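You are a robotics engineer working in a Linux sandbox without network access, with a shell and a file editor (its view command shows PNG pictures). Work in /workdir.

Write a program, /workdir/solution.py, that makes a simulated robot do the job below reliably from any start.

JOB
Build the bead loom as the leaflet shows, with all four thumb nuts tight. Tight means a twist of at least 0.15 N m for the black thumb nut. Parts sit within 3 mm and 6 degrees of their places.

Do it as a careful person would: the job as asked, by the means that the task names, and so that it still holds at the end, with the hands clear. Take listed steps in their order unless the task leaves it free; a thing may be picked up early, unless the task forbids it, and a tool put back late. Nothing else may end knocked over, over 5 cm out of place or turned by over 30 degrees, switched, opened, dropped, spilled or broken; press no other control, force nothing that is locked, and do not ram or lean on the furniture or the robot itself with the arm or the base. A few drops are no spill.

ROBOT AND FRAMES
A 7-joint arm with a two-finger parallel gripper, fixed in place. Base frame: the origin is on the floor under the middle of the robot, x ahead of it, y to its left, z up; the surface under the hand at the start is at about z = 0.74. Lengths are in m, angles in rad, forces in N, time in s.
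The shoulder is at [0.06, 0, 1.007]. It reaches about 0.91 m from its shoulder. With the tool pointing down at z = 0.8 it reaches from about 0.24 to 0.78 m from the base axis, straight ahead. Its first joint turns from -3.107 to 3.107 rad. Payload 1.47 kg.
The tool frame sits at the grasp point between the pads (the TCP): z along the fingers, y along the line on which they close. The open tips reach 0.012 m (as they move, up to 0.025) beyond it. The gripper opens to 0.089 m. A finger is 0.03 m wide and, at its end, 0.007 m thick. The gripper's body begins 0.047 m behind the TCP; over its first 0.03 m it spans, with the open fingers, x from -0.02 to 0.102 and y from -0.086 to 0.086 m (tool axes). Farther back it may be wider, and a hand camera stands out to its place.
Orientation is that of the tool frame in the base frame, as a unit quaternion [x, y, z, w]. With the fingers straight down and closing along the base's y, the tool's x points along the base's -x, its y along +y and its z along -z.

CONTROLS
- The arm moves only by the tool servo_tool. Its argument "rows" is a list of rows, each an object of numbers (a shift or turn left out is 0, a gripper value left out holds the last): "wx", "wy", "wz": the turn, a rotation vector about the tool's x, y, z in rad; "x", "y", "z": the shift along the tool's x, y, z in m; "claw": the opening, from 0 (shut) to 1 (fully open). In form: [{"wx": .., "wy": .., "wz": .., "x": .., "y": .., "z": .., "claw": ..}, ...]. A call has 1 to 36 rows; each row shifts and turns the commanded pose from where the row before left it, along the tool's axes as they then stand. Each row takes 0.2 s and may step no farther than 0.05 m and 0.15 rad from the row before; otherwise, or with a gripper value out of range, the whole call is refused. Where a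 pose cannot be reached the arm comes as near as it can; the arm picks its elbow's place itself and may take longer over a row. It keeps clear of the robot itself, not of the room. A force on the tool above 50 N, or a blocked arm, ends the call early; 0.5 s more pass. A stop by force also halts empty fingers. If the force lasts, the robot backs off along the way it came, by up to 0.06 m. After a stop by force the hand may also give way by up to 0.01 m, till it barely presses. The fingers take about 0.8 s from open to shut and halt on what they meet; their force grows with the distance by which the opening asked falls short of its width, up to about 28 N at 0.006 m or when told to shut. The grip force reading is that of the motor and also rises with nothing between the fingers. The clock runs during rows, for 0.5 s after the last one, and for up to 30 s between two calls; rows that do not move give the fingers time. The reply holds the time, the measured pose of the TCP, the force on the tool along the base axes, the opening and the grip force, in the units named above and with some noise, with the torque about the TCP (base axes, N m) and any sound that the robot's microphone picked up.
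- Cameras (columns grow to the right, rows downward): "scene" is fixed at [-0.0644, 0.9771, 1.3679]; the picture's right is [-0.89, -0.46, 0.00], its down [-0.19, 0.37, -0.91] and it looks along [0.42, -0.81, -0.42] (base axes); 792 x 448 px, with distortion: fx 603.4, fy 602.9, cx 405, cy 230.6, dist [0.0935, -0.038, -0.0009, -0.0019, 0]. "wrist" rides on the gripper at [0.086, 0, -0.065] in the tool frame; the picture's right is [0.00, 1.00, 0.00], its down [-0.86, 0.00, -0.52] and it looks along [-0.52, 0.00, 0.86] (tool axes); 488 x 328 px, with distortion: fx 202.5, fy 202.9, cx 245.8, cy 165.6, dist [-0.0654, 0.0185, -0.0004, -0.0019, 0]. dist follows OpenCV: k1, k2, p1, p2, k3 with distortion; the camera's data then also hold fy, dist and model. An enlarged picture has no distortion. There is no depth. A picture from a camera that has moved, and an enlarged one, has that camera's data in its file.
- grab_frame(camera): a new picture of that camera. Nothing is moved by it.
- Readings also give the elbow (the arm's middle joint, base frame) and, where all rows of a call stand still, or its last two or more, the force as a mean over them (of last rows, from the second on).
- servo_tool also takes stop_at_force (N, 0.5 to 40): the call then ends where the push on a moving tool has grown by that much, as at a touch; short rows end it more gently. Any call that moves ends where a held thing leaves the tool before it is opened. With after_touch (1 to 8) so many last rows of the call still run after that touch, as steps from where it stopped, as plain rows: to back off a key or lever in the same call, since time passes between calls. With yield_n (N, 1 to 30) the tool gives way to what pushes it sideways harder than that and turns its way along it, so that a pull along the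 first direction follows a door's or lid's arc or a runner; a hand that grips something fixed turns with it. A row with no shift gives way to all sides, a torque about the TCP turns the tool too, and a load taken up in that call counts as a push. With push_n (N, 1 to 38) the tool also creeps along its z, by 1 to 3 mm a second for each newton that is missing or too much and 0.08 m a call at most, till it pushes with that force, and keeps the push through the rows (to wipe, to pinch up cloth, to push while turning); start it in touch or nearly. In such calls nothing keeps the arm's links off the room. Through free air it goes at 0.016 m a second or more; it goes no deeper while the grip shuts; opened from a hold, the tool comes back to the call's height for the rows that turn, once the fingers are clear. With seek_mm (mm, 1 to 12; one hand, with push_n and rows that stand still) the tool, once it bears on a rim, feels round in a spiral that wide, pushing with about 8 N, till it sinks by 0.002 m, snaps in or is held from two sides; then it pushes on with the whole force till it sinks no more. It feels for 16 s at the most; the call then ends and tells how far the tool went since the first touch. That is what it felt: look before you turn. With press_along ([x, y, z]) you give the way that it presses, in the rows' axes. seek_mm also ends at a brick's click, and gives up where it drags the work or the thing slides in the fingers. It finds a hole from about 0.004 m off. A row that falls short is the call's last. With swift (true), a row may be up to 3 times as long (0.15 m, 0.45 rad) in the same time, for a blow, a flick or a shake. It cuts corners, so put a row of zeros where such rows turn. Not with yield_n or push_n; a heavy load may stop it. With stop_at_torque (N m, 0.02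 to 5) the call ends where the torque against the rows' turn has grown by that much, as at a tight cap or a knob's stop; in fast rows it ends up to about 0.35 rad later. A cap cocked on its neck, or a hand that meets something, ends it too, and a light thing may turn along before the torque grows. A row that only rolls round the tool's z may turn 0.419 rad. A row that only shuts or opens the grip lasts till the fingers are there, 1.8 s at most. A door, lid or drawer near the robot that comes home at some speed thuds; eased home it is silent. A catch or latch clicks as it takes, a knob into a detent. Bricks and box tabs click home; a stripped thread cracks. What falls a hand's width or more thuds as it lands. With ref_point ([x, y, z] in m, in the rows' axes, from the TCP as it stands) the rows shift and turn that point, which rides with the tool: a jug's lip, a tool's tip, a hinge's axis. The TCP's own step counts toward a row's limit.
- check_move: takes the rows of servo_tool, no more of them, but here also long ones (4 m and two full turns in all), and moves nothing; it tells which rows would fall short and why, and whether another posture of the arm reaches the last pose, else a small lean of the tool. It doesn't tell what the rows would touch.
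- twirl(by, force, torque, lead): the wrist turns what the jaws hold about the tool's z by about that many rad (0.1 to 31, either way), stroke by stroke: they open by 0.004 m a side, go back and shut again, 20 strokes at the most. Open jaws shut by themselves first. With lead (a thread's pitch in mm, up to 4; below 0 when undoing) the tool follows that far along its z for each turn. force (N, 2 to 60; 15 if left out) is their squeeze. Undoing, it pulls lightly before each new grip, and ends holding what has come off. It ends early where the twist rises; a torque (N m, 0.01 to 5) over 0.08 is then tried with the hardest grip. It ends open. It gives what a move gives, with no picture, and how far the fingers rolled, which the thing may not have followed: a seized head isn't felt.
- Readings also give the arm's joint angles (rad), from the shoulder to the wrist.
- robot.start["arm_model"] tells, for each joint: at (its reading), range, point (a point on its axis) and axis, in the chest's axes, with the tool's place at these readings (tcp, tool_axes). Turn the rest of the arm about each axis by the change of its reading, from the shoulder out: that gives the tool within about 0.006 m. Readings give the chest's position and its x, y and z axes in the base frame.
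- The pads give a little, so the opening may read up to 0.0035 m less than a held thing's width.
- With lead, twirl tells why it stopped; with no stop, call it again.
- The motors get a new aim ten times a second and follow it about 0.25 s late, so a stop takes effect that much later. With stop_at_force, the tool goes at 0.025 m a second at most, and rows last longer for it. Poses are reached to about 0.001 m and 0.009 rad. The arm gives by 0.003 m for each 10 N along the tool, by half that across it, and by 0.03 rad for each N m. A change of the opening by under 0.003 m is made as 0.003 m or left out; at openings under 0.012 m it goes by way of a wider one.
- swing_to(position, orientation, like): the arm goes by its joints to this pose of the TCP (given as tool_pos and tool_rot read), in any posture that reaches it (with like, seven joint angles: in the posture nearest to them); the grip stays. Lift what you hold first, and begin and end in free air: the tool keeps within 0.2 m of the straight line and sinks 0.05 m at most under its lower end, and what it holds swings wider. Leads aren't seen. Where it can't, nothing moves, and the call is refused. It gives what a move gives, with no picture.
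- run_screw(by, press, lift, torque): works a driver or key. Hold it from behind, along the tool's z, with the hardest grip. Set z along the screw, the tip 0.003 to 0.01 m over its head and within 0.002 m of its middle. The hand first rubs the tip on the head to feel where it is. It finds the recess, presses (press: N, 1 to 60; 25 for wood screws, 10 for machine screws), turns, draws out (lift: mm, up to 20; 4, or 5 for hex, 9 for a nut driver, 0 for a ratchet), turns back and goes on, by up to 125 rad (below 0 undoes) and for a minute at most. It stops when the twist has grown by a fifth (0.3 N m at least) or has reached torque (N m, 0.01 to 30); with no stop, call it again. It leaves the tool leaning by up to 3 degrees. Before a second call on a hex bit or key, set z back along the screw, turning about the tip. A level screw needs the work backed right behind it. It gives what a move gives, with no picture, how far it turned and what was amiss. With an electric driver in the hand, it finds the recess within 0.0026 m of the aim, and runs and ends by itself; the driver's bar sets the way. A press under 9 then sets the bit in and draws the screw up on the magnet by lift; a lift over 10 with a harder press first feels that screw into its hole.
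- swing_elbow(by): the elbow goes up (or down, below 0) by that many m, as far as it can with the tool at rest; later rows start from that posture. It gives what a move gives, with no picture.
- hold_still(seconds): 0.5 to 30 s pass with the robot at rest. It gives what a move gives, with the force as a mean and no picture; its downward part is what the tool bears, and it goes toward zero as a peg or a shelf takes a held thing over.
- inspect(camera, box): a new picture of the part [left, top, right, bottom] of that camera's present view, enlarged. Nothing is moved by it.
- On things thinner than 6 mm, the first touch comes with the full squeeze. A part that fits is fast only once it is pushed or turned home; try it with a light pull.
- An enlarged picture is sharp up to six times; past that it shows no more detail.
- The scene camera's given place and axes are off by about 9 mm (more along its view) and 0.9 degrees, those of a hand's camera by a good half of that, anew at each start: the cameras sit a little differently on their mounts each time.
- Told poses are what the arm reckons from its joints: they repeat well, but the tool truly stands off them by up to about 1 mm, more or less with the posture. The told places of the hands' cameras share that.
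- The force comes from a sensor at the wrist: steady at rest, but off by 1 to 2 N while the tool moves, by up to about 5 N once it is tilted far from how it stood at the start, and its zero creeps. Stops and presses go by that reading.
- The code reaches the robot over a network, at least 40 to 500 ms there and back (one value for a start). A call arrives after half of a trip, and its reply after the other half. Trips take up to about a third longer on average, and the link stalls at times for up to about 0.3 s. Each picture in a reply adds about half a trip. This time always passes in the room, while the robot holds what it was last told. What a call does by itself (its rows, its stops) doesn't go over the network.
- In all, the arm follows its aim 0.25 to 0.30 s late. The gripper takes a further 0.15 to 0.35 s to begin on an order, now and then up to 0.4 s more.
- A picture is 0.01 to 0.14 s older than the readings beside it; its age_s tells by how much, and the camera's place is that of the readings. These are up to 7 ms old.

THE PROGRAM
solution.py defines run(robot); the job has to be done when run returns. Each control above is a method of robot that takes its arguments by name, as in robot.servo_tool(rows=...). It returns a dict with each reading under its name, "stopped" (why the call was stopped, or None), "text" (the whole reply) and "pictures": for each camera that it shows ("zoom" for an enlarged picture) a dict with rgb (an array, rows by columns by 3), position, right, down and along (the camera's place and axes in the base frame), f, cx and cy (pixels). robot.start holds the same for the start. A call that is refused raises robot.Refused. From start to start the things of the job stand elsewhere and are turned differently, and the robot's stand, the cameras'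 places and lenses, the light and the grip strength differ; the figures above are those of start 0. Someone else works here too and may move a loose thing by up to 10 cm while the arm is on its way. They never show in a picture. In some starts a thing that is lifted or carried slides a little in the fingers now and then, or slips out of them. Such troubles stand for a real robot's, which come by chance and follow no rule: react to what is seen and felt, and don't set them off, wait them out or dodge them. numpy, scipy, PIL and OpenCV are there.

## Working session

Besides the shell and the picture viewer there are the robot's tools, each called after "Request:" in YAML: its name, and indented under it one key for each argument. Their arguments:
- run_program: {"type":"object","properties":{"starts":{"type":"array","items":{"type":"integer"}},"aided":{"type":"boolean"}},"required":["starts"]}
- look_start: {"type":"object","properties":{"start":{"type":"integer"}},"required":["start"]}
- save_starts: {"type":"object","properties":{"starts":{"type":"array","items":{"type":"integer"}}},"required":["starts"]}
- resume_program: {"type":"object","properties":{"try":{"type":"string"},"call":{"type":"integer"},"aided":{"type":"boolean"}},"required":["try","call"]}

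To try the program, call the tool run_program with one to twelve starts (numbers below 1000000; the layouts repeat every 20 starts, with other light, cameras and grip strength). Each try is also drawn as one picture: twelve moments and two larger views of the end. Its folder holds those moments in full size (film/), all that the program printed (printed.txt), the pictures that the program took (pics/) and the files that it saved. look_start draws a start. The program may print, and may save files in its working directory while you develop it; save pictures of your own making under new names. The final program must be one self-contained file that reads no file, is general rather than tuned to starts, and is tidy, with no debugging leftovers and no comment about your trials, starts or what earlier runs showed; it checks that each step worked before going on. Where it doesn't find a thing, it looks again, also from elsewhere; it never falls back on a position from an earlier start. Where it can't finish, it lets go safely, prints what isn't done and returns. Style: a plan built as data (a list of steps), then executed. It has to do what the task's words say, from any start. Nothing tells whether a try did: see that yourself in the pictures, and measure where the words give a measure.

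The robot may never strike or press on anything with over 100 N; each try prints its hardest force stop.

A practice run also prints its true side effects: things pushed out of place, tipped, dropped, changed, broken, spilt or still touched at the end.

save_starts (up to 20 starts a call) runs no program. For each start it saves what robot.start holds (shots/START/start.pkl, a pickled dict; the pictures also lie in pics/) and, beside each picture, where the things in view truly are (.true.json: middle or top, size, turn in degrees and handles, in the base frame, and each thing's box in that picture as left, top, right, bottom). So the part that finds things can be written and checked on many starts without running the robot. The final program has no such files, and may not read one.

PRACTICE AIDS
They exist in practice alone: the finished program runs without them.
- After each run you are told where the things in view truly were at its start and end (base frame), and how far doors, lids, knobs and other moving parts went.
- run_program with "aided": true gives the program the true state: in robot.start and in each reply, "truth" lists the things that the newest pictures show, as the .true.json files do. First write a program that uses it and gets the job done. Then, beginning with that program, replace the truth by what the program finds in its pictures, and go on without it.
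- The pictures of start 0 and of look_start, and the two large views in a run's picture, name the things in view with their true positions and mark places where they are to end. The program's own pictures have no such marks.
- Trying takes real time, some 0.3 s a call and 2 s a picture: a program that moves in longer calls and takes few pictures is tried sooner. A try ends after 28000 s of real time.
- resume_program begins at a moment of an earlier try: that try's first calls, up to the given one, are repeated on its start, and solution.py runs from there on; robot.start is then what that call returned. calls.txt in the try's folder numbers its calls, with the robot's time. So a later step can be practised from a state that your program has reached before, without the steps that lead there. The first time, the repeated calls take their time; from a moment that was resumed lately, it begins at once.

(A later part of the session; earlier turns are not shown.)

```bash
cd /workdir; cat src/b_vision.py src/c_arm.py
```

```text
# ---------------------------------------------------------------- pictures

UNTOLD = 0.3


class View:
    """An undistorted picture, the camera's pose, and the things that stand between it and the room."""

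    def __init__(self, picture, mount=np.eye(4), cast=0.0, screens=()):
        axes = np.array([picture["right"], picture["down"], picture["along"]]).T
        self.told = pose(picture["position"], Rotation.from_matrix(axes).as_matrix())
        self.camera = self.told @ mount
        self.focal, self.middle = picture["f"], np.array([picture["cx"], picture["cy"]])
        self.rgb, self.cast, self.screens = picture["rgb"], cast, screens
        self.size = np.array(self.rgb.shape[1::-1])
        self.image = cv2.GaussianBlur(np.sqrt(self.rgb.astype(np.float32) + 20), (0, 0), 0.8)

    @property
    def eye(self):
        return self.camera[:3, 3]

    @property
    def hue(self):
        """Red and blue over green, as logarithms, less the camera's colour cast."""
        logs = 2 * np.log(self.image)
        return logs[..., [0, 2]] - logs[..., 1:2] - self.cast

    def tint(self, kind):
        """How well each pixel's hue suits this kind of thing (0 to 1)."""
        return np.exp(-0.5 * ((self.hue[:, :, None] - kind.hues) ** 2).sum(-1).min(-1) / kind.hue_spread ** 2)

    @cached_property
    def edginess(self):
        """For each of eight directions, how clear an edge lies across it at each pixel (0 to 1)."""
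        smooth = cv2.GaussianBlur(self.image, (0, 0), 0.7)
        dy, dx = np.gradient(smooth, axis=(0, 1)) / np.linalg.norm(smooth, axis=2, keepdims=True)
        a, b = (cv2.GaussianBlur(square.sum(2), (0, 0), 1.2) for square in (dx * dx - dy * dy, 2 * dx * dy))
        power = np.hypot(a, b) + 1e-9
        maps = [np.maximum(a * np.cos(turn) + b * np.sin(turn), 0) / power for turn in np.arange(8) * np.pi / 4]
        return np.array([m ** 2 * power / (power + 0.015 ** 2) for m in maps])

    def covered(self, things, floor):
        """Which pixels show the hand or one of these things, rather than a floor at this height."""
        columns, rows = np.meshgrid(*(np.arange(1.5, length, 4) for length in self.size))
        rays = np.c_[(np.c_[columns.ravel(), rows.ravel()] - self.middle) / self.focal, np.ones(rows.size)] @ self.camera[:3, :3].T
        points = self.eye + rays * ((floor - self.eye[2]) / np.minimum(rays[:, 2], -0.05))[:, None]
        hidden = ~self.shows(points, things, margin=MM).reshape(rows.shape)
        return cv2.resize(hidden.astype(np.float32), tuple(self.size)) > 0.2

    def project(self, points):
        x, y, depth = self.camera[:3, :3].T @ np.reshape(points - self.eye, (-1, 3)).T
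        scale = self.focal / np.maximum(depth, 1e-3)
        return np.c_[x * scale + self.middle[0], y * scale + self.middle[1]].reshape(*np.shape(points)[:-1], 2)

    def pixels(self, points):
        """The rows and columns of these points, kept within the picture."""
        pixels = self.project(points) + 0.5
        return tuple(np.clip(pixels[..., i], 0, self.size[i] - 1).astype(int) for i in (1, 0))

    def frames(self, pixels):
        return np.all((pixels > 1) & (pixels < self.size - 2), axis=-1)

    def shows(self, points, others=(), margin=-MM):
        """Which points are in the picture and behind neither the hand nor the other things."""
        shown = self.frames(self.project(points))
        for thing, grown in [(s, 2 * MM) for s in self.screens] + [(o, margin) for o in others]:
            back = inv(thing.pose)
            shown[shown] = ~thing.shape.hides(apply(back, points[shown]), apply(back, self.eye), grown)
        return shown

    def hues_at(self, points, others=()):
        return self.hue[self.pixels(points[self.shows(points, others)])]

    def outline(self, shape, T):
        """Points on the shape's visible edges, and the edges' normals in the picture."""
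        points, tangents = shape.outline(apply(inv(T), self.eye))
        points = apply(T, points)
        along = unit(self.project(points + 1e-4 * tangents @ T[:3, :3].T) - self.project(points))
        return points, np.c_[-along[:, 1], along[:, 0]]

    def match(self, shape, T, reach, others):
        """Seeks the edges within reach pixels of where the pose T puts them. Offsets are nan where there is none."""
        points, normals = self.outline(shape, T)
        shown = self.shows(points, others)
        points, normals = points[shown], normals[shown]
        if not len(points):
            return points, normals, np.zeros(0)
        steps, along = np.arange(-reach - 2, reach + 3), np.c_[normals[:, 1], -normals[:, 0]]
        across = self.project(points)[:, None] + steps[:, None] * normals[:, None]
        profile = sum(cv2.remap(self.image, (across + side * along[:, None]).astype(np.float32), None,
                                cv2.INTER_LINEAR, borderMode=cv2.BORDER_REPLICATE) for side in (-1.5, 0, 1.5))
        slope = (np.linalg.norm(profile[:, 2:] - profile[:, :-2], axis=2)
                 / np.linalg.norm(profile, axis=2).mean(1, keepdims=True))
        before, here, after = slope[:, :-2], slope[:, 1:-1], slope[:, 2:]
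        merit = (here >= before) * (here > after) * here * np.exp(-0.5 * (steps[2:-2] / (0.6 * reach)) ** 2)
        best = np.arange(len(points)), merit.argmax(1)
        offsets = steps[2:-2][best[1]] + (0.5 * (before - after) / np.minimum(before - 2 * here + after, -1e-9))[best]
        return points, normals, np.where((merit[best] > 0) & (here[best] > 0.025), offsets, np.nan)

    def ripple(self, shape, T):
        """How strongly the brightness flickers along the shape's coils."""
        flicker = 0.0
        for (x0, x1), span, (_, top) in shape.coils:
            for x in (x0, x1):
                line = apply(T, [(x, y, top - 1.5 * MM) for y in spaced(*span, 1.3 * MM)])
                flicker = max(flicker, np.median(abs(np.diff(np.log(self.rgb[self.pixels(line)].sum(1) + 60.0), 2))))
        return flicker

    def gradients(self, points, normals):
        """How many pixels each point moves along its normal for each metre that it moves in the room."""
        local = (points - self.eye) @ self.camera[:3, :3]
        inward = -(normals * local[:, :2]).sum(1) / local[:, 2]
        return np.c_[normals, inward] * (self.focal / local[:, 2:]) @ self.camera[:3, :3].T


def fit(shape, T, views, spread, others=(), reaches=(10, 6, 4, 3, 2), pivot=None, calibrate=False):
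    """Draws the pose T onto the edges in the views; returns it and the share of its edges that were found.

    spread: how far T may be off along and about the axes of the pivot (by default upright, at the shape's middle).
    With calibrate, the camera's place on its mount is fitted too, and the views are corrected.
    """
    spread = np.r_[spread, [8 * MM] * 3 + [0.015] * 3 if calibrate else [1e-9] * 6]
    pivot = pose(apply(T, shape.middle)) if pivot is None else pivot
    axes, moved, share = pivot[:3, :3], np.zeros(12), 0.0
    for reach in reaches:
        rows, offsets = [np.zeros((0, 12))], [np.zeros(0)]
        for view in views:
            points, normals, found = view.match(shape, T, reach, others)
            pull, camera = view.gradients(points, normals), view.camera[:3, :3]
            rows.append(np.hstack([pull @ axes, np.cross(points - pivot[:3, 3], pull) @ axes,
                                   -pull @ camera, -np.cross(points - view.eye, pull) @ camera]))
            offsets.append(found)
        rows, offsets = np.vstack(rows), np.concatenate(offsets)
        found = ~np.isnan(offsets)
        if found.sum() < 12:
            return T, 0.0
        leeway = np.maximum(1.0, 0.4 * MM * np.linalg.norm(rows[found, :3], axis=1))
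        rows, offsets, step = rows[found] * spread, offsets[found], np.zeros(12)
        for scale in np.array([4, 2, 1.4, 1, 1]) * max(0.6, reach / 4):
            weighted = rows.T * min(1, 40 / len(rows)) ** 0.5 / (1 + ((offsets - rows @ step) / scale) ** 2)
            step = np.linalg.solve(weighted @ rows + np.eye(12), weighted @ offsets - moved)
        share = np.sum(abs(offsets - rows @ step) < leeway) / len(found)
        moved += step
        step *= spread
        T = pivot @ pose(step[:3], step[3:6]) @ inv(pivot) @ T
        if calibrate:
            for view in views:
                view.camera = view.camera @ pose(step[6:9], step[9:])
    return T, share


def refit(kind, T, views, spread, others, twins, bias=0.0):
    """The best fit of a part or of one of these twins, which must be better by the bias, and its share of edges."""
    def merit(found):
        return found[1] + np.mean([view.ripple(kind.shape, found[0]) for view in views]) / 2

    own, *rivals = (fit(kind.shape, T @ twin, views, spread, others, (8, 5, 3, 2)) for twin in [np.eye(4), *twins])
    return max([own] + [rival for rival in rivals if merit(rival) > merit(own) + bias], key=merit)


def best_fit(shape, guesses, views, spread, others=(), pivot=None, enough=0.8):
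    """The best of the fits from these guesses; the search ends at one that is good enough."""
    best = guesses[0], 0.0
    for guess in guesses:
        best = max(best, fit(shape, guess, views, spread, others, pivot=pivot), key=lambda found: found[1])
        if best[1] > enough:
            break
    return best


class Clues:
    """The signs of one kind of thing in a view, with nothing told where other things account for the picture.

    covers: things that hide what is behind them; grounds: things whose edges are no sign of anything else.
    """

    def __init__(self, view, kind, covers=(), grounds=()):
        self.view, self.kind = view, kind
        self.scale = view.focal * -view.camera[2, 2] / (view.eye[2] - TABLE)
        self.hidden = view.covered(covers, TABLE)
        lines = self.hidden.astype(np.uint8)
        for thing in grounds:
            points, normals = view.outline(thing.shape, thing.pose)
            shown = view.frames(view.project(points))
            scales = view.focal / np.linalg.norm(points - view.eye, axis=1)
            for pixel, (x, y), scale in zip(view.project(points)[shown], normals[shown], scales[shown]):
                ends = np.round(pixel + np.outer(ENDS, (y, -x)) * thing.shape.spacing * scale / 2).astype(int)
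                cv2.line(lines, *map(tuple, ends.tolist()), 1, round(3 + 2 * MM * scale))
        self.novel = view.edginess * (lines == 0)
        slack = np.ones((2 * max(1, round(MM * self.scale)) + 1,) * 2)
        self.edges = np.maximum([cv2.dilate(edges, slack) for edges in self.novel], np.float32(UNTOLD) * lines)
        self.tint = np.where(self.hidden, UNTOLD, view.tint(kind)).astype(np.float32)

    def heat(self, points):
        """How thick edges and the right hue lie round each point, whatever the thing's pose; nan where it is not seen."""
        tint, radius = self.tint * ~self.hidden, 0.45 * self.kind.shape.radius * self.scale
        edges = self.novel.max(0) ** 3 * cv2.dilate(cv2.GaussianBlur(tint, (0, 0), 1.5), np.ones((7, 7)))
        heat = cv2.GaussianBlur(edges, (0, 0), radius) ** 0.5 * cv2.GaussianBlur(tint, (0, 0), radius / 2) ** 0.2
        pixels = self.view.pixels(points)
        return np.where(self.view.frames(self.view.project(points)) & ~self.hidden[pixels], heat[pixels], np.nan)

    def signs(self, T, shifts, turns):
        """The edges at points of the outline and the tints within it (rows), for each move of the pose T (columns)."""
        view, shape = self.view, self.kind.shape
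        points, normals = view.outline(shape, T)
        shown = np.flatnonzero(view.frames(view.project(points)) & ~self.hidden[view.pixels(points)])
        if len(shown) < min(0.4 * len(points), 0.25 / shape.spacing):
            return np.full((12, len(shifts)), UNTOLD), np.full((3, len(shifts)), UNTOLD)
        shown = shown[::len(shown) // 70 + 1]
        direction = np.round(np.arctan2(normals[shown, 1], normals[shown, 0]) * 8 / np.pi).astype(int) % 8
        points = np.vstack([points[shown], apply(T, shape.core[::2])])[:, None]
        swings = 0 if turns is None else np.cross(turns, points - apply(T, shape.middle))
        rows, columns = view.pixels(points + shifts + swings)
        count = len(shown)
        return self.edges[direction[:, None], rows[:count], columns[:count]], self.tint[rows[count:], columns[count:]]


def likeness(clues, T, shifts=np.zeros((1, 3)), turns=None):
    """How well the clues bear out the pose T, moved by each of the shifts and turned about its middle (0 to 1)."""
    edges, tints = map(np.vstack, zip(*(clue.signs(T, shifts, turns) for clue in clues)))
    return edges.mean(0) * (0.2 + 0.8 * np.sqrt(tints.mean(0)))


def hot_spots(clues, points, count):
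    """The points round which the clues lie thickest in all views, well apart."""
    heats = np.array([clue.heat(points) for clue in clues])
    heat = np.nansum(heats, axis=0) / (np.isfinite(heats).sum(0) + 0.5)
    spots = []
    while len(spots) < count and heat.max() > 0:
        spots.append(points[heat.argmax()])
        heat[np.linalg.norm((points - spots[-1])[:, :2], axis=1) < 0.022] = 0
    return spots


def scan(clues, stances, spot, step):
    """The likeness and the pose of the best of the stances within six steps of the spot."""
    shifts, best = grid(6 * step, step), (0.0, shifted(stances[0], spot))
    for stance in stances:
        scores = likeness(clues, shifted(stance, spot), shifts)
        if scores.max() > best[0]:
            best = scores.max(), shifted(stance, spot + shifts[scores.argmax()])
    return best


def settle(clues, T):
    """The likeness and the pose of the best fit round T, found by random moves that grow smaller."""
    moves = np.random.default_rng(0).normal(size=(7, 300, 6)) * (2 * MM, 2 * MM, 3 * MM, 0.1, 0.1, 0.06)
    for tries in moves * np.linspace(1.3, 0.25, 7)[:, None, None]:
        move = tries[np.argsort(-likeness(clues, T, tries[:, :3], tries[:, 3:]))[:6]].mean(0)
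        middle = apply(T, clues[0].kind.shape.middle)
        T = pose(middle + move[:3], move[3:]) @ pose(-middle) @ T
    return likeness(clues, T)[0], T


# ---------------------------------------------------------------- the arm

FULL_OPENING = 0.089
LEAST_WRIST_BEND = 0.3
MOST_FOREARM_TWIST = 1.6
CAMERA_OUTWARD = np.diag([1.0, -1.0, -1.0])


class Arm:
    """Moves the tool to poses in the base frame and keeps the latest readings."""

    def __init__(self, robot):
        self.robot = robot
        self.model = {key: np.array(value) for key, value in robot.start["arm_model"].items()}
        self.chest = pose(robot.start["chest position"], np.array(robot.start["chest axes"]).T)
        self.shoulder = apply(self.chest, self.model["point"][0])
        self.read(robot.start)
        self.aim = self.pose

    def read(self, reply):
        self.reply = reply  #dev
        self.pose = pose(reply["tool_pos"], Rotation.from_quat(reply["tool_rot"]).as_matrix())
        self.opening = reply["opening"]
        self.joints = np.array(reply["joint angles"])
        return reply["stopped"]

    def forward(self, joints):
        """The tool's pose at these joint angles, and its Jacobian."""
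        T, points, axes = self.chest, [], []
        for point, axis, angle in zip(self.model["point"], self.model["axis"], joints - self.model["at"]):
            points.append(apply(T, point))
            axes.append(T[:3, :3] @ axis)
            step = pose(turn=axis * angle)
            T = T @ shifted(step, point - step[:3, :3] @ point)
        T = T @ pose(self.model["tcp"], self.model["tool_axes"].T)
        return T, np.hstack([np.cross(axes, T[:3, 3] - points), axes]).T

    def posture(self, T, twist=0.0):
        """Joint angles that reach T with the elbow up and the upper arm twisted like this, or None."""
        bearing, _, _, _, _, roll = self.polar(T)
        joints = np.array([bearing, 0.3, twist, 1.7, 0.0, 1.1, roll])
        free = [0, 1, 3, 4, 5, 6]
        for _ in range(14):
            now, jacobian = self.forward(joints)
            error = np.r_[T[:3, 3] - now[:3, 3], rotvec(T @ inv(now))]
            if norm(error) < 1e-3:
                low, high = self.model["range"].T
                within = np.all((joints > low + 0.05) & (joints < high - 0.05))
                return joints if within and joints[5] > LEAST_WRIST_BEND and abs(joints[4]) < MOST_FOREARM_TWIST else None
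            J = jacobian[:, free]
            step = np.linalg.solve(J.T @ J + 1e-5 * np.eye(6), J.T @ error)
            joints[free] += step * min(1, 0.6 / norm(step))
        return None

    def bearing(self, points):
        return np.arctan2(points[..., 1] - self.shoulder[1], points[..., 0] - self.shoulder[0])

    def roll(self, T):
        """How far the camera is turned from pointing away from the robot, for one pose or many."""
        return wrap(self.bearing(T[..., :3, 3]) - np.arctan2(T[..., 1, 0] + T[..., 0, 1], T[..., 0, 0] - T[..., 1, 1]))

    def polar(self, T, roll_near=0.0):
        """T as bearing, reach and height about the shoulder, lean of the tool (two numbers) and roll."""
        bearing = self.bearing(T[:3, 3])
        lean = turn_between(-Z, (flat(0, 0, 0, -bearing) @ T)[:3, 2])
        return np.array([bearing, norm((T[:3, 3] - self.shoulder)[:2]), T[2, 3], *lean[:2],
                         roll_near + wrap(self.roll(T) - roll_near)])

    def from_polar(self, values):
        bearing, reach, height, lean_x, lean_y, roll = values
        return (flat(*self.shoulder[:2], 0, bearing) @ pose((reach, 0, height), (lean_x, lean_y, 0))
                @ flat(0, 0, 0, -roll) @ pose(turn=CAMERA_OUTWARD))

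    def arc(self, a, b):
        """Poses between two polar ones, round the shoulder, which never wind up the wrist."""
        length = np.hypot(norm((b - a)[1:3]), abs(b[0] - a[0]) * max(a[1], b[1]))
        count = int(max(length / 0.045, norm(b[3:5] - a[3:5]) / 0.13, abs(b[5] - a[5]) / 0.13)) + 1
        return [self.from_polar(a + (b - a) * (i + 1) / count) for i in range(count)]

    def follow(self, path, step=0.048, opening=None, trust=0.25, **options):
        """Goes through the poses of path in straight rows; returns why it stopped early, or None.

        trust: how much of the error that is left at the end the next move makes up for.
        """
        poses = [self.aim]
        for T in path:
            start = poses[-1]
            shift, turn = T[:3, 3] - start[:3, 3], rotvec(inv(start) @ T)
            count = int(max(norm(shift) / step, norm(turn) / 0.148)) + 1
            poses += [shifted(start @ pose(turn=turn * i / count), shift * i / count) for i in range(1, count + 1)]
        poses.append(poses[-1])
        for first in range(0, len(poses) - 1, 36):
            part = poses[first:first + 37]
            rows = [self.row(inv(a) @ b, opening) for a, b in zip(part, part[1:])]
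            stopped = self.read(self.robot.servo_tool(rows=rows, **options))
            error = inv(part[-1]) @ self.pose
            if stopped or norm(error[:3, 3]) > 6 * MM:
                self.aim = self.pose
                return stopped or "the arm fell short"
        self.aim = poses[-1] @ pose(trust * error[:3, 3], trust * rotvec(error))
        return None

    @staticmethod
    def row(step, opening):
        row = dict(zip(("x", "y", "z", "wx", "wy", "wz"), map(float, (*step[:3, 3], *rotvec(step)))))
        if opening is not None:
            row["claw"] = float(np.clip(opening / FULL_OPENING, 0, 1))
        return row

    def grip(self, opening):
        self.read(self.robot.servo_tool(rows=[{"claw": float(np.clip(opening / FULL_OPENING, 0, 1))}]))

    def drag(self, shift):
        """Bears down lightly on what is under the fingertips and draws it along."""
        step = self.row(pose(self.pose[:3, :3].T @ shift / 8), None)
        self.read(self.robot.servo_tool(rows=[{"z": 0.0}] * 5 + [step] * 8, push_n=5, press_along=(-self.pose[2, :3]).tolist()))
        self.aim = self.pose

    def seek(self):
        """Bears down and feels round in a small spiral until the held part sinks into its guide."""
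        down = (-self.pose[2, :3]).tolist()
        stopped = self.read(self.robot.servo_tool(rows=[{"z": 0.0}] * 4, push_n=8, seek_mm=3, press_along=down))
        self.aim = self.pose
        return stopped

    def screw(self, torque):
        """Turns the held nut down its thread; returns why that ended, or None."""
        stopped = self.read(self.robot.twirl(by=31, force=15, torque=torque, lead=1.0))
        self.aim = self.pose
        return stopped

    def swing(self, T, joints):
        """Goes to T by the joints, in the posture nearest to these, if the arm can."""
        with contextlib.suppress(self.robot.Refused):
            self.read(self.robot.swing_to(position=T[:3, 3].tolist(), like=joints.tolist(),
                                          orientation=Rotation.from_matrix(T[:3, :3]).as_quat().tolist()))
            self.aim = T if norm(self.pose[:3, 3] - T[:3, 3]) < 2 * MM else self.pose

    def square_up(self):
        """Brings the elbow, which drifts aside in long moves, back over the arm in small steps."""
        twist = self.joints[2]
        for rest in np.linspace(twist, 0, int(abs(twist) / 0.45 + 0.4) + 1)[1:]:
            joints = self.posture(self.aim, rest)
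            if joints is not None and abs(joints - self.joints).max() < 1.0:
                self.swing(self.aim, joints)

    def tangled(self):
        """Whether the arm has strayed far from the posture that all moves are planned for."""
        joints = self.posture(self.pose)
        return joints is None or abs(joints - self.joints).max() > 1.2
```

```bash
cd /workdir; cat src/d_plan.py
```

```text
# ---------------------------------------------------------------- choosing grips and viewpoints

CAMERA = np.array([0.086, 0, -0.065])
HEADROOM = 16 * MM
LEAST_GAP = 0.8 * MM
TWIRL_STROKE = 2.7
TUG = 0.02
WRIST_LENGTH, WRIST_REACH = 0.247, 0.722


def clearance(hand, T, things, most=8 * MM):
    """The least distance from the hand at T to the things and to the table, up to most."""
    corners, back = apply(T, hand.corners), inv(T)
    gap = min(most, corners[:, 2].min() - TABLE)
    middles = apply(back, [thing.middle for thing in things])
    for thing, away in zip(things, hand.gap(middles)):
        if gap > 0 and away < thing.shape.radius + most:
            gap = min(gap, thing.shape.gap(apply(inv(thing.pose), corners)).min())
            gap = min(gap, hand.gap(apply(back @ thing.pose, thing.shape.skin)).min()) if gap > 0 else gap
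    return gap


def safe_height(things):
    """A height that clears everything but the leaflet."""
    return max(thing.skin[:, 2].max() for thing in things if thing.kind is not LEAFLET) + HEADROOM


def lifted(T, points, height):
    """The tool's pose T, raised if need be until these points of its frame are at that height."""
    return shifted(T, max(0.0, height - apply(T, points)[:, 2].min()) * Z)


@dataclass(eq=False)
class Grip:
    """The tool's pose in a part's frame, the part's width there, and a cost that grows as the hold gets poorer."""
    kind: Kind
    pose: np.ndarray
    width: float
    cost: float

    @cached_property
    def skin(self):
        return apply(inv(self.pose), self.kind.shape.skin)


@cache
def grips(kind):
    found = []
    for (frame, width), tilt, aside, bite in itertools.product(kind.pinches, range(-180, 180, 10), (0, -10, 10), kind.bites):
        width, tip = width * MM, tip_reach(width * MM)
        G = frame @ pose(turn=np.radians(tilt) * Y) @ pose((aside * MM, 0, bite * MM - tip))
        skin = apply(inv(G), kind.shape.skin)
        touched = skin[(abs(skin[:, 1]) > width / 2 - 0.3 * MM) & (abs(skin[:, 0]) < 0.015) & (skin[:, 2] < tip)]
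        if len(touched) > 1:
            depth, extent = tip - touched[:, 2].min(), norm(np.ptp(touched[:, ::2], axis=0))
            off_centre = abs(apply(inv(G), kind.shape.middle)[0] - touched[:, 0].mean())
            cost = 0.006 / (depth + MM) + 0.004 / (extent + MM) + 8 * width + 15 * off_centre + abs(aside) / 20
            found += [Grip(kind, G @ flat(0, 0, 0, flip), width, cost) for flip in (0, np.pi)]
    return [grip for grip in found if hand_shape(grip.width).gap(grip.skin).min() > -0.3 * MM]


@dataclass(eq=False)
class Stand:
    """One end of a move: the part's pose, the hand's opening round it, and the cost of being there."""
    pose: np.ndarray
    opening: float
    cost: float


@dataclass(eq=False)
class Move:
    grip: Grip
    pick: Stand
    place: Stand

    @property
    def cost(self):
        return self.grip.cost + self.pick.cost + self.place.cost


def cheapest(moves):
    return min(filter(None, moves), key=lambda move: move.cost, default=None)


class Planner:
    """Finds grips and viewpoints that the arm can reach without touching anything."""

    def __init__(self, arm):
        self.arm = arm

    def reachable(self, T, spare=6 * MM):
        return self.arm.posture(shifted(T, spare * unit((T[:3, 3] - self.arm.shoulder) * (1, 1, 0)))) is not None

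    def strains(self, choices, poses):
        """How awkward each of these grips (rows) is with the part at each of the poses (columns)."""
        tools = np.array(poses) @ np.array([grip.pose for grip in choices])[:, None]
        widths = np.array([[grip.width] for grip in choices])
        up, along = tools[..., 2, :], tools[..., :3, 2]
        lean, roll = np.arccos(np.clip(-up[..., 2], -1, 1)), abs(self.arm.roll(tools))
        wrist = tools[..., :3, 3] - WRIST_LENGTH * along - self.arm.shoulder
        pitch = np.arctan2((along * unit(wrist * (1, 1, 0))).sum(-1), -up[..., 2])
        tips = up[..., 3] + tip_reach(widths) * up[..., 2] - 0.015 * abs(up[..., 0]) - (widths / 2 + 0.009) * abs(up[..., 1])
        body = up[..., 3] + (up[..., :3] @ Shape(blocks=PALM + CAMERA_HOUSING).corners.T).min(-1)
        floor = apply(poses[0], choices[0].kind.shape.skin)[:, 2].min()
        possible = ((lean < 1.45) & (roll < 2.95) & (pitch < 0.8) & (np.linalg.norm(wrist, axis=-1) < WRIST_REACH)
                    & (tips > floor + MM) & (body > TABLE + 2 * MM))
        return np.where(possible, (lean / 0.4) ** 2 + lean + (roll / 2) ** 4 + roll / 20 + 4 * np.maximum(pitch, 0) ** 3, np.inf)

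    def stand(self, grip, poses, strains, things, margins, bound):
        """The cheapest way to have the hand round a part at one of the poses, if there is one under the bound."""
        best = None
        for index in np.argsort(strains)[:8]:
            if strains[index] >= bound:
                break
            tool, found = poses[index] @ grip.pose, None
            shut = clearance(hand_shape(grip.width), tool, things)
            for margin in margins if shut > LEAST_GAP else ():
                opening = grip.width + 2 * margin * MM
                gap = min(shut, clearance(hand_shape(opening), tool, things))
                cost = strains[index] + (margins[0] - margin) / 6 + (max(0.0, 6 * MM - gap) / (3.5 * MM)) ** 2
                if gap > LEAST_GAP and cost < (found.cost if found else bound):
                    found = Stand(poses[index], opening, cost)
                if gap > 6 * MM:
                    break
            bulk = np.vstack([hand_shape(grip.width).corners, grip.skin])
            if found and self.reachable(lifted(tool, bulk, safe_height(things)), 2 * MM) and self.reachable(tool):
                best, bound = found, found.cost
        return best

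    def transfer(self, part, ends, things):
        """The cheapest move that takes the part to one of the ends, or None."""
        starts, ends = ([T @ turn for T in poses for turn in part.kind.turns] for poses in ([part.pose], ends))
        picks = self.strains(grips(part.kind), starts)
        usable = np.flatnonzero(np.isfinite(picks).any(1))
        if not len(usable) or not ends:
            return None
        choices, picks = [grips(part.kind)[index] for index in usable], picks[usable]
        places, best = self.strains(choices, ends), None
        least = np.array([grip.cost for grip in choices]) + picks.min(1) + places.min(1)
        for index in np.argsort(least)[:300]:
            grip, bound = choices[index], best.cost - 0.1 if best else 40.0
            if least[index] >= bound:
                break
            pick = self.stand(grip, starts, picks[index], things, (7, 4, 2.5), bound - grip.cost - places[index].min())
            place = pick and self.stand(grip, ends, places[index], things, (4, 2), bound - grip.cost - pick.cost)
            best = Move(grip, pick, place) if place else best
        return best

    def restage(self, part, rests, spots, things):
        """The cheapest move that sets the part down on a spot, in the first of these rests that can be reached."""
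        for rest in rests:
            move = cheapest(self.transfer(part, part.kind.landings(rest, spot), things) for spot in spots)
            if move:
                return move
        return None

    def clear_away(self, part, scene):
        """A move that takes the part off the bed, or None."""
        spots = [spot for spot in scene.free_spots(part) if spot[2] < scene.bed.pose[2, 3] + 2 * FELT]
        return self.restage(part, part.kind.steady_rests, spots[:3], scene.things(part))

    def detour(self, part, rests, spots, seat, things):
        """The move to one of these rests that makes the cheapest pair with a move on to the seat or a handier rest."""
        kind = part.kind
        for rest, spot in itertools.product(rests, spots):
            goals = [goal for goal in kind.steady_rests if goal < min(rest, kind.rest_of(part.pose))]
            totals = {}
            for T in kind.landings(rest, spot):
                staged, move = Thing(kind, T), self.transfer(part, [T], things)
                onward = move and (self.restage(staged, goals, [spot], things) or self.transfer(staged, [seat], things))
                if onward:
                    totals[move] = move.cost + onward.cost
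            if totals:
                return min(totals, key=totals.get)
        return None

    def advance(self, part, seat, scene):
        """The next move on the part's way to the seat, or None, and whether it ends there.

        Where no good grip serves both ends, the part is first stood on its foot, or else set down in another rest.
        """
        kind, things, rest = part.kind, scene.things(part), part.kind.rest_of(part.pose)
        handier = [number for number in kind.steady_rests if number < rest]
        direct = self.transfer(part, [seat], things)
        if direct and (direct.place.cost < 4 or 0 not in handier):
            return direct, True
        spots = scene.free_spots(part)[:3]
        upright = self.restage(part, [0] if 0 in handier else [], spots, things)
        if upright or direct:
            return upright or direct, not upright
        if not self.transfer(part, [part.pose], things):
            return None, False
        between = [number for number in handier if number > 0]
        others = [number for number in kind.steady_rests if number >= rest]
        return (self.detour(part, between, spots, seat, things) or self.restage(part, between, spots, things)
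                or self.detour(part, others, spots, seat, things)), False

    def tug(self, part, things):
        """The poses of the shut hand at both ends of a drag that takes the part to where it can be gripped, or None."""
        skin, hand = part.skin, hand_shape(0.0)
        over = skin[np.linalg.norm((skin - part.middle)[:, :2], axis=1) < 6 * MM]
        top = np.r_[part.middle[:2], over[:, 2].max(initial=part.middle[2])]

        def hindrance(shift):
            sunk = sum(np.mean(thing.shape.gap(apply(inv(thing.pose), skin + shift * share)) < -MM)
                       for thing in things for share in (0.3, 0.6, 1.0))
            move = self.transfer(Thing(part.kind, shifted(part.pose, shift)), [shifted(part.pose, shift)], things)
            return 200 * sunk + (move.cost if move else 30) + 100 * norm(top + shift - self.arm.shoulder)

        for shift in sorted(TUG * circle(1, 0.5), key=hindrance):
            tools = [flat(*top + shift / 4, self.arm.bearing(top)) @ pose(turn=-lean * Y) @ flat(0, 0, 0, roll)
                     @ pose(turn=CAMERA_OUTWARD) @ pose(-tip_reach(0.0) * Z)
                     for lean in (0, 0.25) for roll in np.linspace(-2.6, 2.6, 21)]
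            for T in sorted(tools, key=lambda T: 4 * T[2, 2] - abs(unit(shift) @ T[:3, 0])):
                if all(clearance(hand, end, things) > LEAST_GAP and self.reachable(end) for end in (T, shifted(T, shift))):
                    return T, shifted(T, shift)
        return None

    def turning_pose(self, T, leaflet):
        """T, rolled so that the hand turns as little as may be and keeps off the leaflet while it works a nut."""
        def cost(tool):
            sweep = [tool @ flat(0, 0, 0, angle) for angle in np.linspace(0, TWIRL_STROKE, 10)]
            gap = min(clearance(hand_shape(0.036), swept, [leaflet], 0.015) for swept in sweep)
            return abs(self.arm.roll(tool) - self.arm.roll(self.arm.pose)) - 500 * gap

        return min((T @ flat(0, 0, 0, roll - self.arm.roll(T)) for roll in np.linspace(-2.6, 0.3, 30)), key=cost)

    def viewpoint(self, target, things, roll, slant, distance=0.29, load=()):
        """A tool pose from which the camera sees the target, as near as may be to this roll and slant."""
        hand, bearing = hand_shape(FULL_OPENING), self.arm.bearing(target)
        for turn, less in sorted(itertools.product((1, 0.7, 0.4, 0), np.arange(-4, 8) * 0.15),
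                                 key=lambda change: abs(change[1] - 0.02) - change[0]):
            side = flat(*target, bearing - roll * turn) @ pose(turn=(slant - less) * Y)
            T = side @ pose(distance * Z, -0.33 * Y) @ pose(turn=CAMERA_OUTWARD) @ pose(-CAMERA)
            T = lifted(T, np.vstack([hand.corners, *load]), safe_height(things))
            if self.reachable(T) and clearance(hand, T, things, 0.03) > 0.015:
                return T
        return None

    def route(self, end, hand, points, things):
        """Poses up to end that keep the points of the tool's frame above the things and the hand off the leaflet."""
        start, height = self.arm.polar(self.arm.aim, self.arm.joints[6]), safe_height(things)
        leaflet = [thing for thing in things if thing.kind is LEAFLET]
        enough = min(clearance(hand, T, leaflet, 0.025) for T in (self.arm.aim, end)) - 3 * MM
        best = -np.inf, None
        for inward, lean in itertools.product((0, 0.04, 0.08, 0.14), (1, 0)):
            between = (start + self.arm.polar(end)) / 2 * (1, 1, 1, lean, lean, 1) + (0, -inward, inward / 2, 0, 0, 0)
            stops = [start, *[between] * (inward > 0 or not lean), self.arm.polar(end)]
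            path = [lifted(T, points, height - 2 * MM) for a, b in zip(stops, stops[1:]) for T in self.arm.arc(a, b)]
            gap = min(clearance(hand, T, leaflet, 0.025) for T in path)
            if gap > enough and all(self.reachable(T, 0) for T in path[2:-1:2]):
                return path
            best = max(best, (gap, path), key=lambda entry: entry[0])
        return best[1]
```

```bash
cd /workdir; cat src/e_scene.py; cat dev/hooks.py dev/x_slips.py dev/x_smoke.py
```

```text
# ---------------------------------------------------------------- what stands where

ON_TABLE = (0.01, 0.01, 0.8 * MM, 0.003, 0.003, 0.1)
NUDGED = (3 * MM, 3 * MM, 0.4 * MM, 0.002, 0.002, 0.02)
IN_PLACE = (0.5 * MM, 0.5 * MM, 0.4 * MM, 0.003, 0.003, 0.01)
AS_SEEN = (5 * MM, 5 * MM, 0.5 * MM, 0.003, 0.003, 0.2)
LEANING = (5 * MM, 5 * MM, 4 * MM, 0.15, 0.15, 0.2)
LIKELY = 0.18


def best_of(scored):
    return max(scored, key=lambda entry: entry[0])


def best_scan(kind, stances, spots, views, step):
    clues = [Clues(view, kind) for view in views]
    return best_of(scan(clues, stances, spot, step) for spot in spots)


def turned(T, angles):
    """T moved to the origin and turned about the vertical by each angle."""
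    return [flat(0, 0, 0, angle) @ pose(turn=T[:3, :3]) for angle in angles]


def nearest_views(views, point, count):
    seeing = [view for view in views if view.shows(np.array([point, point + 0.015 * Z])).all()]
    return sorted(seeing, key=lambda view: norm(view.eye - point) / view.focal)[:count]


def nearest_clues(clues, point, count):
    views = nearest_views([clue.view for clue in clues], point, count)
    return [clue for clue in clues if clue.view in views]


def misfit(part, seat):
    """How far a part is from the nearest of its equal poses at the seat: aside, above and turned."""
    nearest = min((seat @ turn for turn in part.kind.turns), key=lambda T: norm(part.pose[:3, :3] - T[:3, :3]))
    shift = part.middle - apply(nearest, part.shape.middle)
    spins = len(part.shape.rods) > 0
    angle = norm(turn_between(part.pose[:3, 2], nearest[:3, 2]) if spins else rotvec(inv(nearest) @ part.pose))
    return norm(shift[:2]), shift[2], angle


class Scene:
    """The bed, the fixtures and the parts, as last seen."""

    def __init__(self):
        self.bed = self.leaflet = None
        self.trays, self.parts = [], []
        self.mount, self.cast = np.eye(4), 0.0

    def things(self, *apart_from):
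        return [thing for thing in (self.bed, self.leaflet, *self.trays, *self.parts) if thing not in apart_from]

    def around(self, point, *apart_from):
        return [t for t in self.things(*apart_from) if norm((t.middle - point)[:2]) < t.shape.radius + 0.1]

    def loose(self, kind=None):
        return [part for part in self.parts if kind in (part.kind, None) and part.step is None]

    def fitted(self):
        return [part for part in self.parts if part.step]

    def open_steps(self):
        return [step for step in PLAN if all(part.step is not step for part in self.parts)]

    def lacking(self):
        """The kinds of which not every part is accounted for."""
        return [kind for kind in KINDS
                if sum(part.kind is kind for part in self.parts) < sum(step.kind is kind for step in PLAN)]

    def seat(self, step):
        return self.bed.pose @ step.seat

    def set_bed(self, T):
        for part in self.fitted():
            part.pose = T @ inv(self.bed.pose) @ part.pose
        self.bed.pose = T

    def on_floor(self, point):
        """The place under this point on the table, a tray's felt, a holder or the bed."""
        height = 0.0
        for thing in (self.bed, *self.trays):
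            x, y, _ = apply(inv(thing.pose), point)
            for (x0, x1), (y0, y1), (_, top) in thing.shape.blocks:
                if x0 < x < x1 and y0 < y < y1 and min(x1 - x0, y1 - y0) > 0.02:
                    height = max(height, top)
        return np.r_[point[:2], self.bed.pose[2, 3] + height]

    def rests_level(self, part):
        """Whether the part rests squarely on a floor or in a hole."""
        rest = pose(turn=part.kind.rests[part.kind.rest_of(part.pose)][0])
        square = max((part.pose @ turn)[2, :3] @ rest[2, :3] for turn in part.kind.turns) > np.cos(0.03)
        return square and part.skin[:, 2].min() < self.on_floor(part.middle)[2] + 3.5 * MM

    def in_berth(self, part):
        berths = [tray.pose @ part.kind.berth for tray in self.trays if part.kind.berth is not None]
        return any(norm(misfit(part, berth)[:2]) < 4 * MM for berth in berths)

    def strays(self):
        """The loose parts that lie on the bed or reach over it."""
        return [part for part in self.loose()
                if np.any(np.all(abs(apply(inv(self.bed.pose), part.skin)[:, :2]) < BED.shape.blocks[0, :2, 1], axis=1))]

    def frame(self):
        """Midway between the trays, with x away from the robot."""
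        a, b = (tray.pose[:3, 3] for tray in self.trays)
        away = np.cross(Z, b - a)
        away *= np.sign(away @ (a + b))
        return flat(*(a + b) / 2, np.arctan2(away[1], away[0]))

    def area(self, spacing, beyond=0.0):
        """Spots all over the trays and the table between them, and so far beyond."""
        frame, width = self.frame(), norm((self.trays[0].pose - self.trays[1].pose)[:3, 3]) / 2 + 0.11 + beyond
        spots = frame[:3, 3] + grid(0.7, spacing)
        x, y, _ = apply(inv(frame), spots).T
        return spots[(x > -0.19) & (x < 0.19 + beyond) & (abs(y) < width)]

    def free_spots(self, part):
        """Places to set a part down, on the felt or on the bed, the roomiest first."""
        spots = [spot for spot in map(self.on_floor, self.area(0.02)) if spot[2] > self.bed.pose[2, 3] + MM]
        room = np.full(len(spots), np.inf)
        for thing in self.things(part):
            skin = thing.skin[::3]
            for i, spot in enumerate(spots):
                room[i] = np.linalg.norm(skin[skin[:, 2] > spot[2] + 2 * MM] - spot, axis=1).min(initial=room[i])
        feet = [min(self.on_floor(spot + offset)[2] for offset in grid(0.03, 0.03)) > spot[2] - MM for spot in spots]
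        chosen = []
        for i in np.argsort(-room):
            if feet[i] and room[i] > 0.035 and all(norm(spots[i] - spot) > 0.1 for spot in chosen):
                chosen.append(spots[i])
        return chosen

    # ------------------------------------------------------------ the fixtures

    def sketch(self, view):
        """Finds the bed, the trays and the leaflet roughly in one wide view; tells whether all were clear."""
        spots = [spot + TABLE * Z for spot in grid(1.0, 0.12) if 0.25 < norm(spot) < 0.85 and spot[0] > -0.2]
        score, T = best_scan(BED, BED.stances(0.007), spots, [view], 0.01)
        self.bed, scores = Thing(BED, T), [score - 0.15]
        spots = [spot for spot in spots if 0.15 < norm(spot - T[:3, 3]) < 0.5]
        found = [best_scan(kind, kind.stances(0.014), spots, [view], 0.01) for kind in TRAYS]
        self.trays = [Thing(kind, T) for kind, (_, T) in zip(TRAYS, found)]
        behind = self.frame() @ pose(0.2 * X, np.pi / 6 * Y)
        found.append(best_scan(LEAFLET, turned(behind, np.arange(-7, 8) * 0.04), behind[:3, 3] + grid(0.08, 0.08),
                               [view], 0.007))
        self.leaflet = Thing(LEAFLET, found[-1][1])
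        note("sketch", np.array(scores + [score for score, _ in found]))  #dev
        return min(scores + [score for score, _ in found]) > 0.2

    def refine(self, thing, views, steps):
        """Homes in on a large thing in finer and finer steps; returns the share of its edges that were found."""
        for step in steps:
            angles = np.arange(-4, 5) * 1.5 * step / thing.shape.radius
            _, thing.pose = best_scan(thing.kind, turned(thing.pose, angles), [thing.pose[:3, 3]], views, step)
        guesses = [shifted(thing.pose, offset) for offset in grid(4 * MM, 4 * MM)]
        thing.pose, share = best_fit(thing.shape, guesses, views, (0.01, 0.01, 1e-4, 1e-3, 1e-3, 0.03), enough=0.7)
        return share

    def calibrate(self, views):
        """Fits the bed, and the hand camera's place and colour cast, to views from many sides; tells whether it could."""
        best = 0.0, None, None
        for guess in grid(0.02, 0.02):
            for view in views:
                view.camera = view.told @ pose(turn=guess)
            bed = Thing(BED, self.bed.pose)
            self.refine(bed, nearest_views(views, bed.middle, 4), (0.012, 0.003))
            T, share = fit(BED.shape, bed.pose, views, ON_TABLE, reaches=(14, 10, 8, 5, 3, 2, 2), calibrate=True)
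            best = max(best, (share, T, inv(views[0].told) @ views[0].camera), key=lambda entry: entry[0])
            if share > 0.75:
                break
        share, T, self.mount = best
        note("calibrated", share)  #dev
        if share < 0.55:
            return False
        for view in views:
            view.camera = view.told @ self.mount
        top = apply(T, grid(0.06, 0.01) + BED_TOP * Z)
        self.cast = np.median(np.vstack([view.hues_at(top) for view in views]), axis=0) - BED.hues[0]
        for view in views:
            view.cast = self.cast
        holes = Shape(holes=BED.shape.holes / MM, rods=[(0, 0, 0, 1, 1)])
        T = max((T, T @ flat(0, 0, 0, np.pi)), key=lambda T: fit(holes, T, views, [1e-6] * 6, reaches=(3,))[1])
        for thing in (self.leaflet, *self.trays):
            thing.pose = shifted(thing.pose, T[:3, 3] - self.bed.pose[:3, 3])
        self.bed.pose = T
        self.refine(self.leaflet, views, (0.008, 0.003))
        return all(self.place_tray(tray, nearest_views(views, tray.middle, 3)) for tray in self.trays)

    def place_tray(self, tray, views):
        """Fits a tray, with its holder at the end that shows no felt; tells whether it could."""
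        def felt(T):
            top = apply(T, [(0.09, y, 0.017) for y in np.linspace(-0.08, 0.08, 17)])
            return np.mean(np.concatenate([view.tint(tray.kind)[view.pixels(top[view.shows(top)])] for view in views] + [[0.5]]))

        _, T = best_scan(tray.kind, tray.kind.stances(4 * MM), tray.pose[:3, 3] + grid(0.048, 0.048), views, 4 * MM)
        tray.pose = min(T, T @ flat(0, 0, 0, np.pi), key=felt)
        share = self.refine(tray, views, (2 * MM,))
        note("tray", share, felt(T), felt(T @ flat(0, 0, 0, np.pi)))  #dev
        return share > 0.45

    def track_bed(self, views, near):
        """Follows the bed, which slides easily, in close views round a point on it; tells whether it could."""
        if BED.shape.gap(apply(inv(self.bed.pose), [near]))[0] > 0.02 + near[2] - TABLE:
            return False
        pivot = pose(near)
        guesses = [pose(near + shift, yaw * Z) @ inv(pivot) @ self.bed.pose
                   for yaw in (0, -0.04, 0.04) for shift in grid(6 * MM, 6 * MM)]
        T, share = best_fit(BED.shape, guesses, views, NUDGED, self.parts, pivot, 0.72)
        note("   bed %.2f" % share, (apply(T @ inv(self.bed.pose), near) - near) / MM, np.degrees(rotvec(T @ inv(self.bed.pose))))  #dev
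        if share > 0.55:
            self.set_bed(T)
        return share > 0.55

    def relocate_bed(self, views):
        """Measures the bed anew, and seeks it if it has been moved; tells whether it was found."""
        T, share = fit(BED.shape, self.bed.pose, views, ON_TABLE, self.parts)
        if share < 0.62:
            stances = turned(self.bed.pose, np.arange(-12, 13) * 0.05)
            bed = Thing(BED, best_scan(BED, stances, self.bed.pose[:3, 3] + grid(0.084, 0.084), views, 0.007)[1])
            self.refine(bed, views, (0.002,))
            moved = [Thing(part.kind, bed.pose @ inv(self.bed.pose) @ part.pose) for part in self.fitted()]
            T, share = max((T, share), fit(BED.shape, bed.pose, views, ON_TABLE, moved), key=lambda found: found[1])
        note("  relocate %.2f" % share, (T - self.bed.pose)[:3, 3] / MM, np.degrees(rotvec(T @ inv(self.bed.pose))))  #dev
        if share > 0.5:
            self.set_bed(T)
        return share > 0.5

    # ------------------------------------------------------------ the parts

    def clues(self, kind, views, *apart_from):
        known = self.things(*apart_from)
        covers = [thing for thing in known if thing.kind in (kind, LEAFLET)]
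        return [Clues(view, kind, covers, [thing for thing in known if thing not in covers]) for view in views]

    def examine(self, clues, T, spread, bias=0.0, part=None):
        """Fits a part near T, or a twin that is better by the bias; returns how sure that is, and the part."""
        kind = clues[0].kind
        middle = apply(T, kind.shape.middle)
        close, others = nearest_clues(clues, middle, 4), self.around(middle, part)
        if not close:
            return 0.0, Thing(kind, T)
        T, share = refit(kind, T, [clue.view for clue in close], spread, others, kind.twins, bias)
        seen = Thing(kind, T)
        if kind is REEL:
            thread = seen.skin[abs(kind.shape.skin[:, 2] - kind.shape.middle[2]) < 9 * MM]
            reds = [clue.view.hues_at(thread, [seen, *others])[:, 0] for clue in clues]
            seen.redness = np.percentile(np.concatenate([*reds, [0.0]]), 85)
        return share * likeness(close, T)[0], seen

    def follow_part(self, part, views):
        """Measures a loose part anew, within about a centimetre of where it was; returns how sure that is."""
        spread = AS_SEEN if self.rests_level(part) else LEANING
        clues = self.clues(part.kind, nearest_views(views, part.middle, 3), part)
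        bias = np.inf if len(part.shape.coils) else 0.08
        score, seen = self.examine(clues, part.pose, np.divide(spread, 3), bias, part)
        if self.in_berth(part):
            score += LIKELY / 2
        else:
            _, T = scan(clues, turned(part.pose, np.arange(-3, 4) * 0.1), part.pose[:3, 3], 1.5 * MM)
            moved, found = self.examine(clues, T, spread, bias, part)
            if moved > score + 0.06:
                score, seen = moved, found
        if score > LIKELY:
            part.pose = seen.pose
        return score

    def drop_missing(self, views):
        """Forgets the loose parts that the views don't bear out."""
        for part in self.loose():
            if len(nearest_views(views, part.middle, 2)) == 2 and self.follow_part(part, views) < LIKELY:
                note("gone", part.kind.name, part.middle)  #dev
                self.parts.remove(part)

    def adopt(self, found, least):
        """Adds the missing parts among those found, the surest first."""
        for score, part in sorted(found, key=lambda entry: -entry[0]):
            inside = apply(part.pose, part.shape.core)
            taken = any(other.shape.gap(apply(inv(other.pose), inside)).min() < -MM for other in self.parts)
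            if score > least and not taken and part.kind in self.lacking():
                note("  adopt", part.kind.name, score, part.middle * 1000, "up", part.pose[2, :3], "red", part.redness)  #dev
                self.parts.append(part)

    def floors(self, spot):
        """The places on the floors round a spot, one for each height that they have."""
        heights = {round(z / (3 * MM)): z for _, _, z in map(self.on_floor, spot + grid(0.018, 0.009))}
        return [np.r_[spot[:2], z] for z in heights.values()]

    def find_laid_out(self, views):
        """Finds the parts that stand ready on the floors and in their berths."""
        found = []
        for kind in KINDS:
            clues, stances = self.clues(kind, views), kind.stances(3 * MM)
            if kind.berth is not None:
                berths = [self.examine(clues, tray.pose @ kind.berth, IN_PLACE, np.inf) for tray in self.trays]
                found += [(score + LIKELY / 2, part) for score, part in berths]
                continue
            for spot in hot_spots(clues, self.area(0.008) + 0.02 * Z, 40):
                close = nearest_clues(clues, spot, 2)
                score, T = best_of(scan(close, stances, floor, 3 * MM) for floor in self.floors(spot)) if close else (0, None)
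                twins = [twin for twin in [np.eye(4), *kind.twins] if twin[2, 2] > 0 and score > 0.3]
                found += [self.examine(clues, T @ twin, AS_SEEN, np.inf) for twin in twins]
        self.adopt(found, LIKELY)

    def guesses(self, clues, spot):
        """Poses in which a part may lie round a spot, level and leaning, each with its likeness and spread."""
        kind, level = clues[0].kind, []
        for rest in range(len(kind.rests)):
            stances, floors = kind.stances(3 * MM, rest), self.floors(spot)
            perch = spot - apply(stances[0], kind.shape.middle)
            floors += [perch] * int(perch[2] > max(floor[2] for floor in floors) + 6 * MM)
            level += [scan(clues, stances, floor, 3 * MM) for floor in floors]
        level += [(likeness(clues, T)[0], T) for T in self.niches(kind) if norm((apply(T, kind.shape.middle) - spot)[:2]) < 0.03]
        level = sorted(level, key=lambda guess: -guess[0])[:4]
        return [(*guess, AS_SEEN) for guess in level] + [(*settle(clues, T), LEANING) for _, T in level]

    def niches(self, kind):
        """The poses of a part that sticks in its berth or in an open seat, or is caught above that."""
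        seats = [shifted(self.seat(step), height * MM * Z) for step in self.open_steps() if step.kind is kind
                 for height in {0, step.thread, *step.rims}]
        return seats + [tray.pose @ kind.berth for tray in self.trays if kind.berth is not None]

    def suspects(self, kind, views, area):
        """Where in the area the views seem to show a part of this kind, the likeliest first."""
        clues = self.clues(kind, views)
        points = np.vstack([area + height * Z for height in (0.008, 0.022, 0.036, 0.05, 0.07)])
        found = []
        for spot in hot_spots(clues, points, 12):
            close = nearest_clues(clues, spot, 3)
            if close:
                found.append(self.examine(clues, *best_of(self.guesses(close, spot))[1:]))
        found += [self.examine(clues, T, AS_SEEN) for T in self.niches(kind)]
        return sorted(found, key=lambda entry: -entry[0])

    def identify(self, suspect, views):
        """The surest fit of a suspected part in close views, and how sure it is; a level rest is favoured."""
        clues = self.clues(suspect.kind, views)
        guesses = self.guesses(clues, suspect.middle) + [(0, suspect.pose, LEANING)]
        found = [(self.examine(clues, T, spread), spread) for _, T, spread in guesses]
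        return best_of((score * (1.0 if spread is AS_SEEN else 0.92), part) for (score, part), spread in found)


# dev hooks
import time as _time
np.set_printoptions(precision=2, suppress=True, linewidth=200)
_LOG = open("log.txt", "w")
_IMS = []
def note(*a):
    print(*[np.round(x, 3) if isinstance(x, (float, np.floating)) else x for x in a], file=_LOG, flush=True)
def _overlay(v, bodies, others=()):
    im = v.rgb.copy()
    for b in bodies:
        P, n = v.outline(b.shape, b.pose); P = P[v.shows(P, [o for o in others if o is not b])]
        im[v.pixels(P)] = (0, 255, 255)
    return im
def show(tag, views, bodies, others=()):
    for v in views:
        _IMS.append(0)
        cv2.imwrite(f"v{len(_IMS):03d}_{tag}.jpg", _overlay(v, bodies, others)[..., ::-1], [cv2.IMWRITE_JPEG_QUALITY, 92])
import pickle as _pickle
def _state(s): return dict(mount=s.mount, cast=s.cast, bed=s.bed.pose, leaflet=s.leaflet.pose, trays=[t.pose for t in s.trays],
                           parts=[(p.kind.name, p.pose, p.step.name if p.step else None) for p in s.parts])
_choose = Job.choose
def _choose2(self, step):
    _pickle.dump(dict(state=_state(self.scene), step=step.name), open("s%05d.pkl" % self.arm.reply["time_s"], "wb"))
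    return _choose(self, step)
Job.choose = _choose2
_note = note
def note(*a): _note("%03d" % len(_IMS) if not str(a[0]).startswith("==") else a[0], *(a if not str(a[0]).startswith("==") else a[1:]))
# practice harness: opens the hand on the way, as a slip would, and skips three nuts
_P = {"post": 0.3, "roller": 0.4, "thumb nut": 1.0, "comb": 0.6, "pin": 0.6, "reel": 0.5}
_NUTS = 1
_go = Worker.go
def _go2(self, path, **options):
    if self.load and options.get("step") == 0.024 and getattr(self, "_slip", False):
        self._slip = False
        cut = int(np.clip(self._rng.uniform(-0.1, 0.9), 0, 1) * len(path))
        if cut: _go(self, path[:cut], **options)
        self.arm.follow(path[cut:cut + 2] + [(path[cut:cut + 2] or [self.arm.aim])[-1]] * 3, step=0.024, opening=self.width + 5 * MM)
        note("  DROP", cut, len(path))
        self.check_load("left the tool")
    return _go(self, path, **options)
Worker.go = _go2
def _build(self):
    self._rng = rng = np.random.default_rng(int(self.robot.start["pictures"]["scene"]["rgb"].sum()) % 100000)
    self.survey()
    nuts = rng.permutation(PLAN[6:10])[:_NUTS]
    for step in PLAN:
        if step.kind is NUT and step not in nuts: continue
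        self._slip = rng.random() < _P[step.kind.name]
        try: self.carry_out(step)
        except Unfinished as e:
            note("UNFINISHED", e); print("UNFINISHED", e)
            if "not found" in str(e): return
            with contextlib.suppress(Mishap): self.free_hand()
    note("== review", self.arm.reply["time_s"])
    self.review()
Job.build = _build
TRIES = 8
_P.update(post=1.0, comb=0.0)
_steps = [PLAN[0], PLAN[10]]
def _build(self):
    self._rng = np.random.default_rng(int(self.robot.start["pictures"]["scene"]["rgb"].sum()) % 100000)
    self.survey()
    for step in (PLAN[10], PLAN[11]): self.carry_out(step)
    self._slip = True
    self.carry_out(PLAN[0])
    self.review()
Job.build = _build
```

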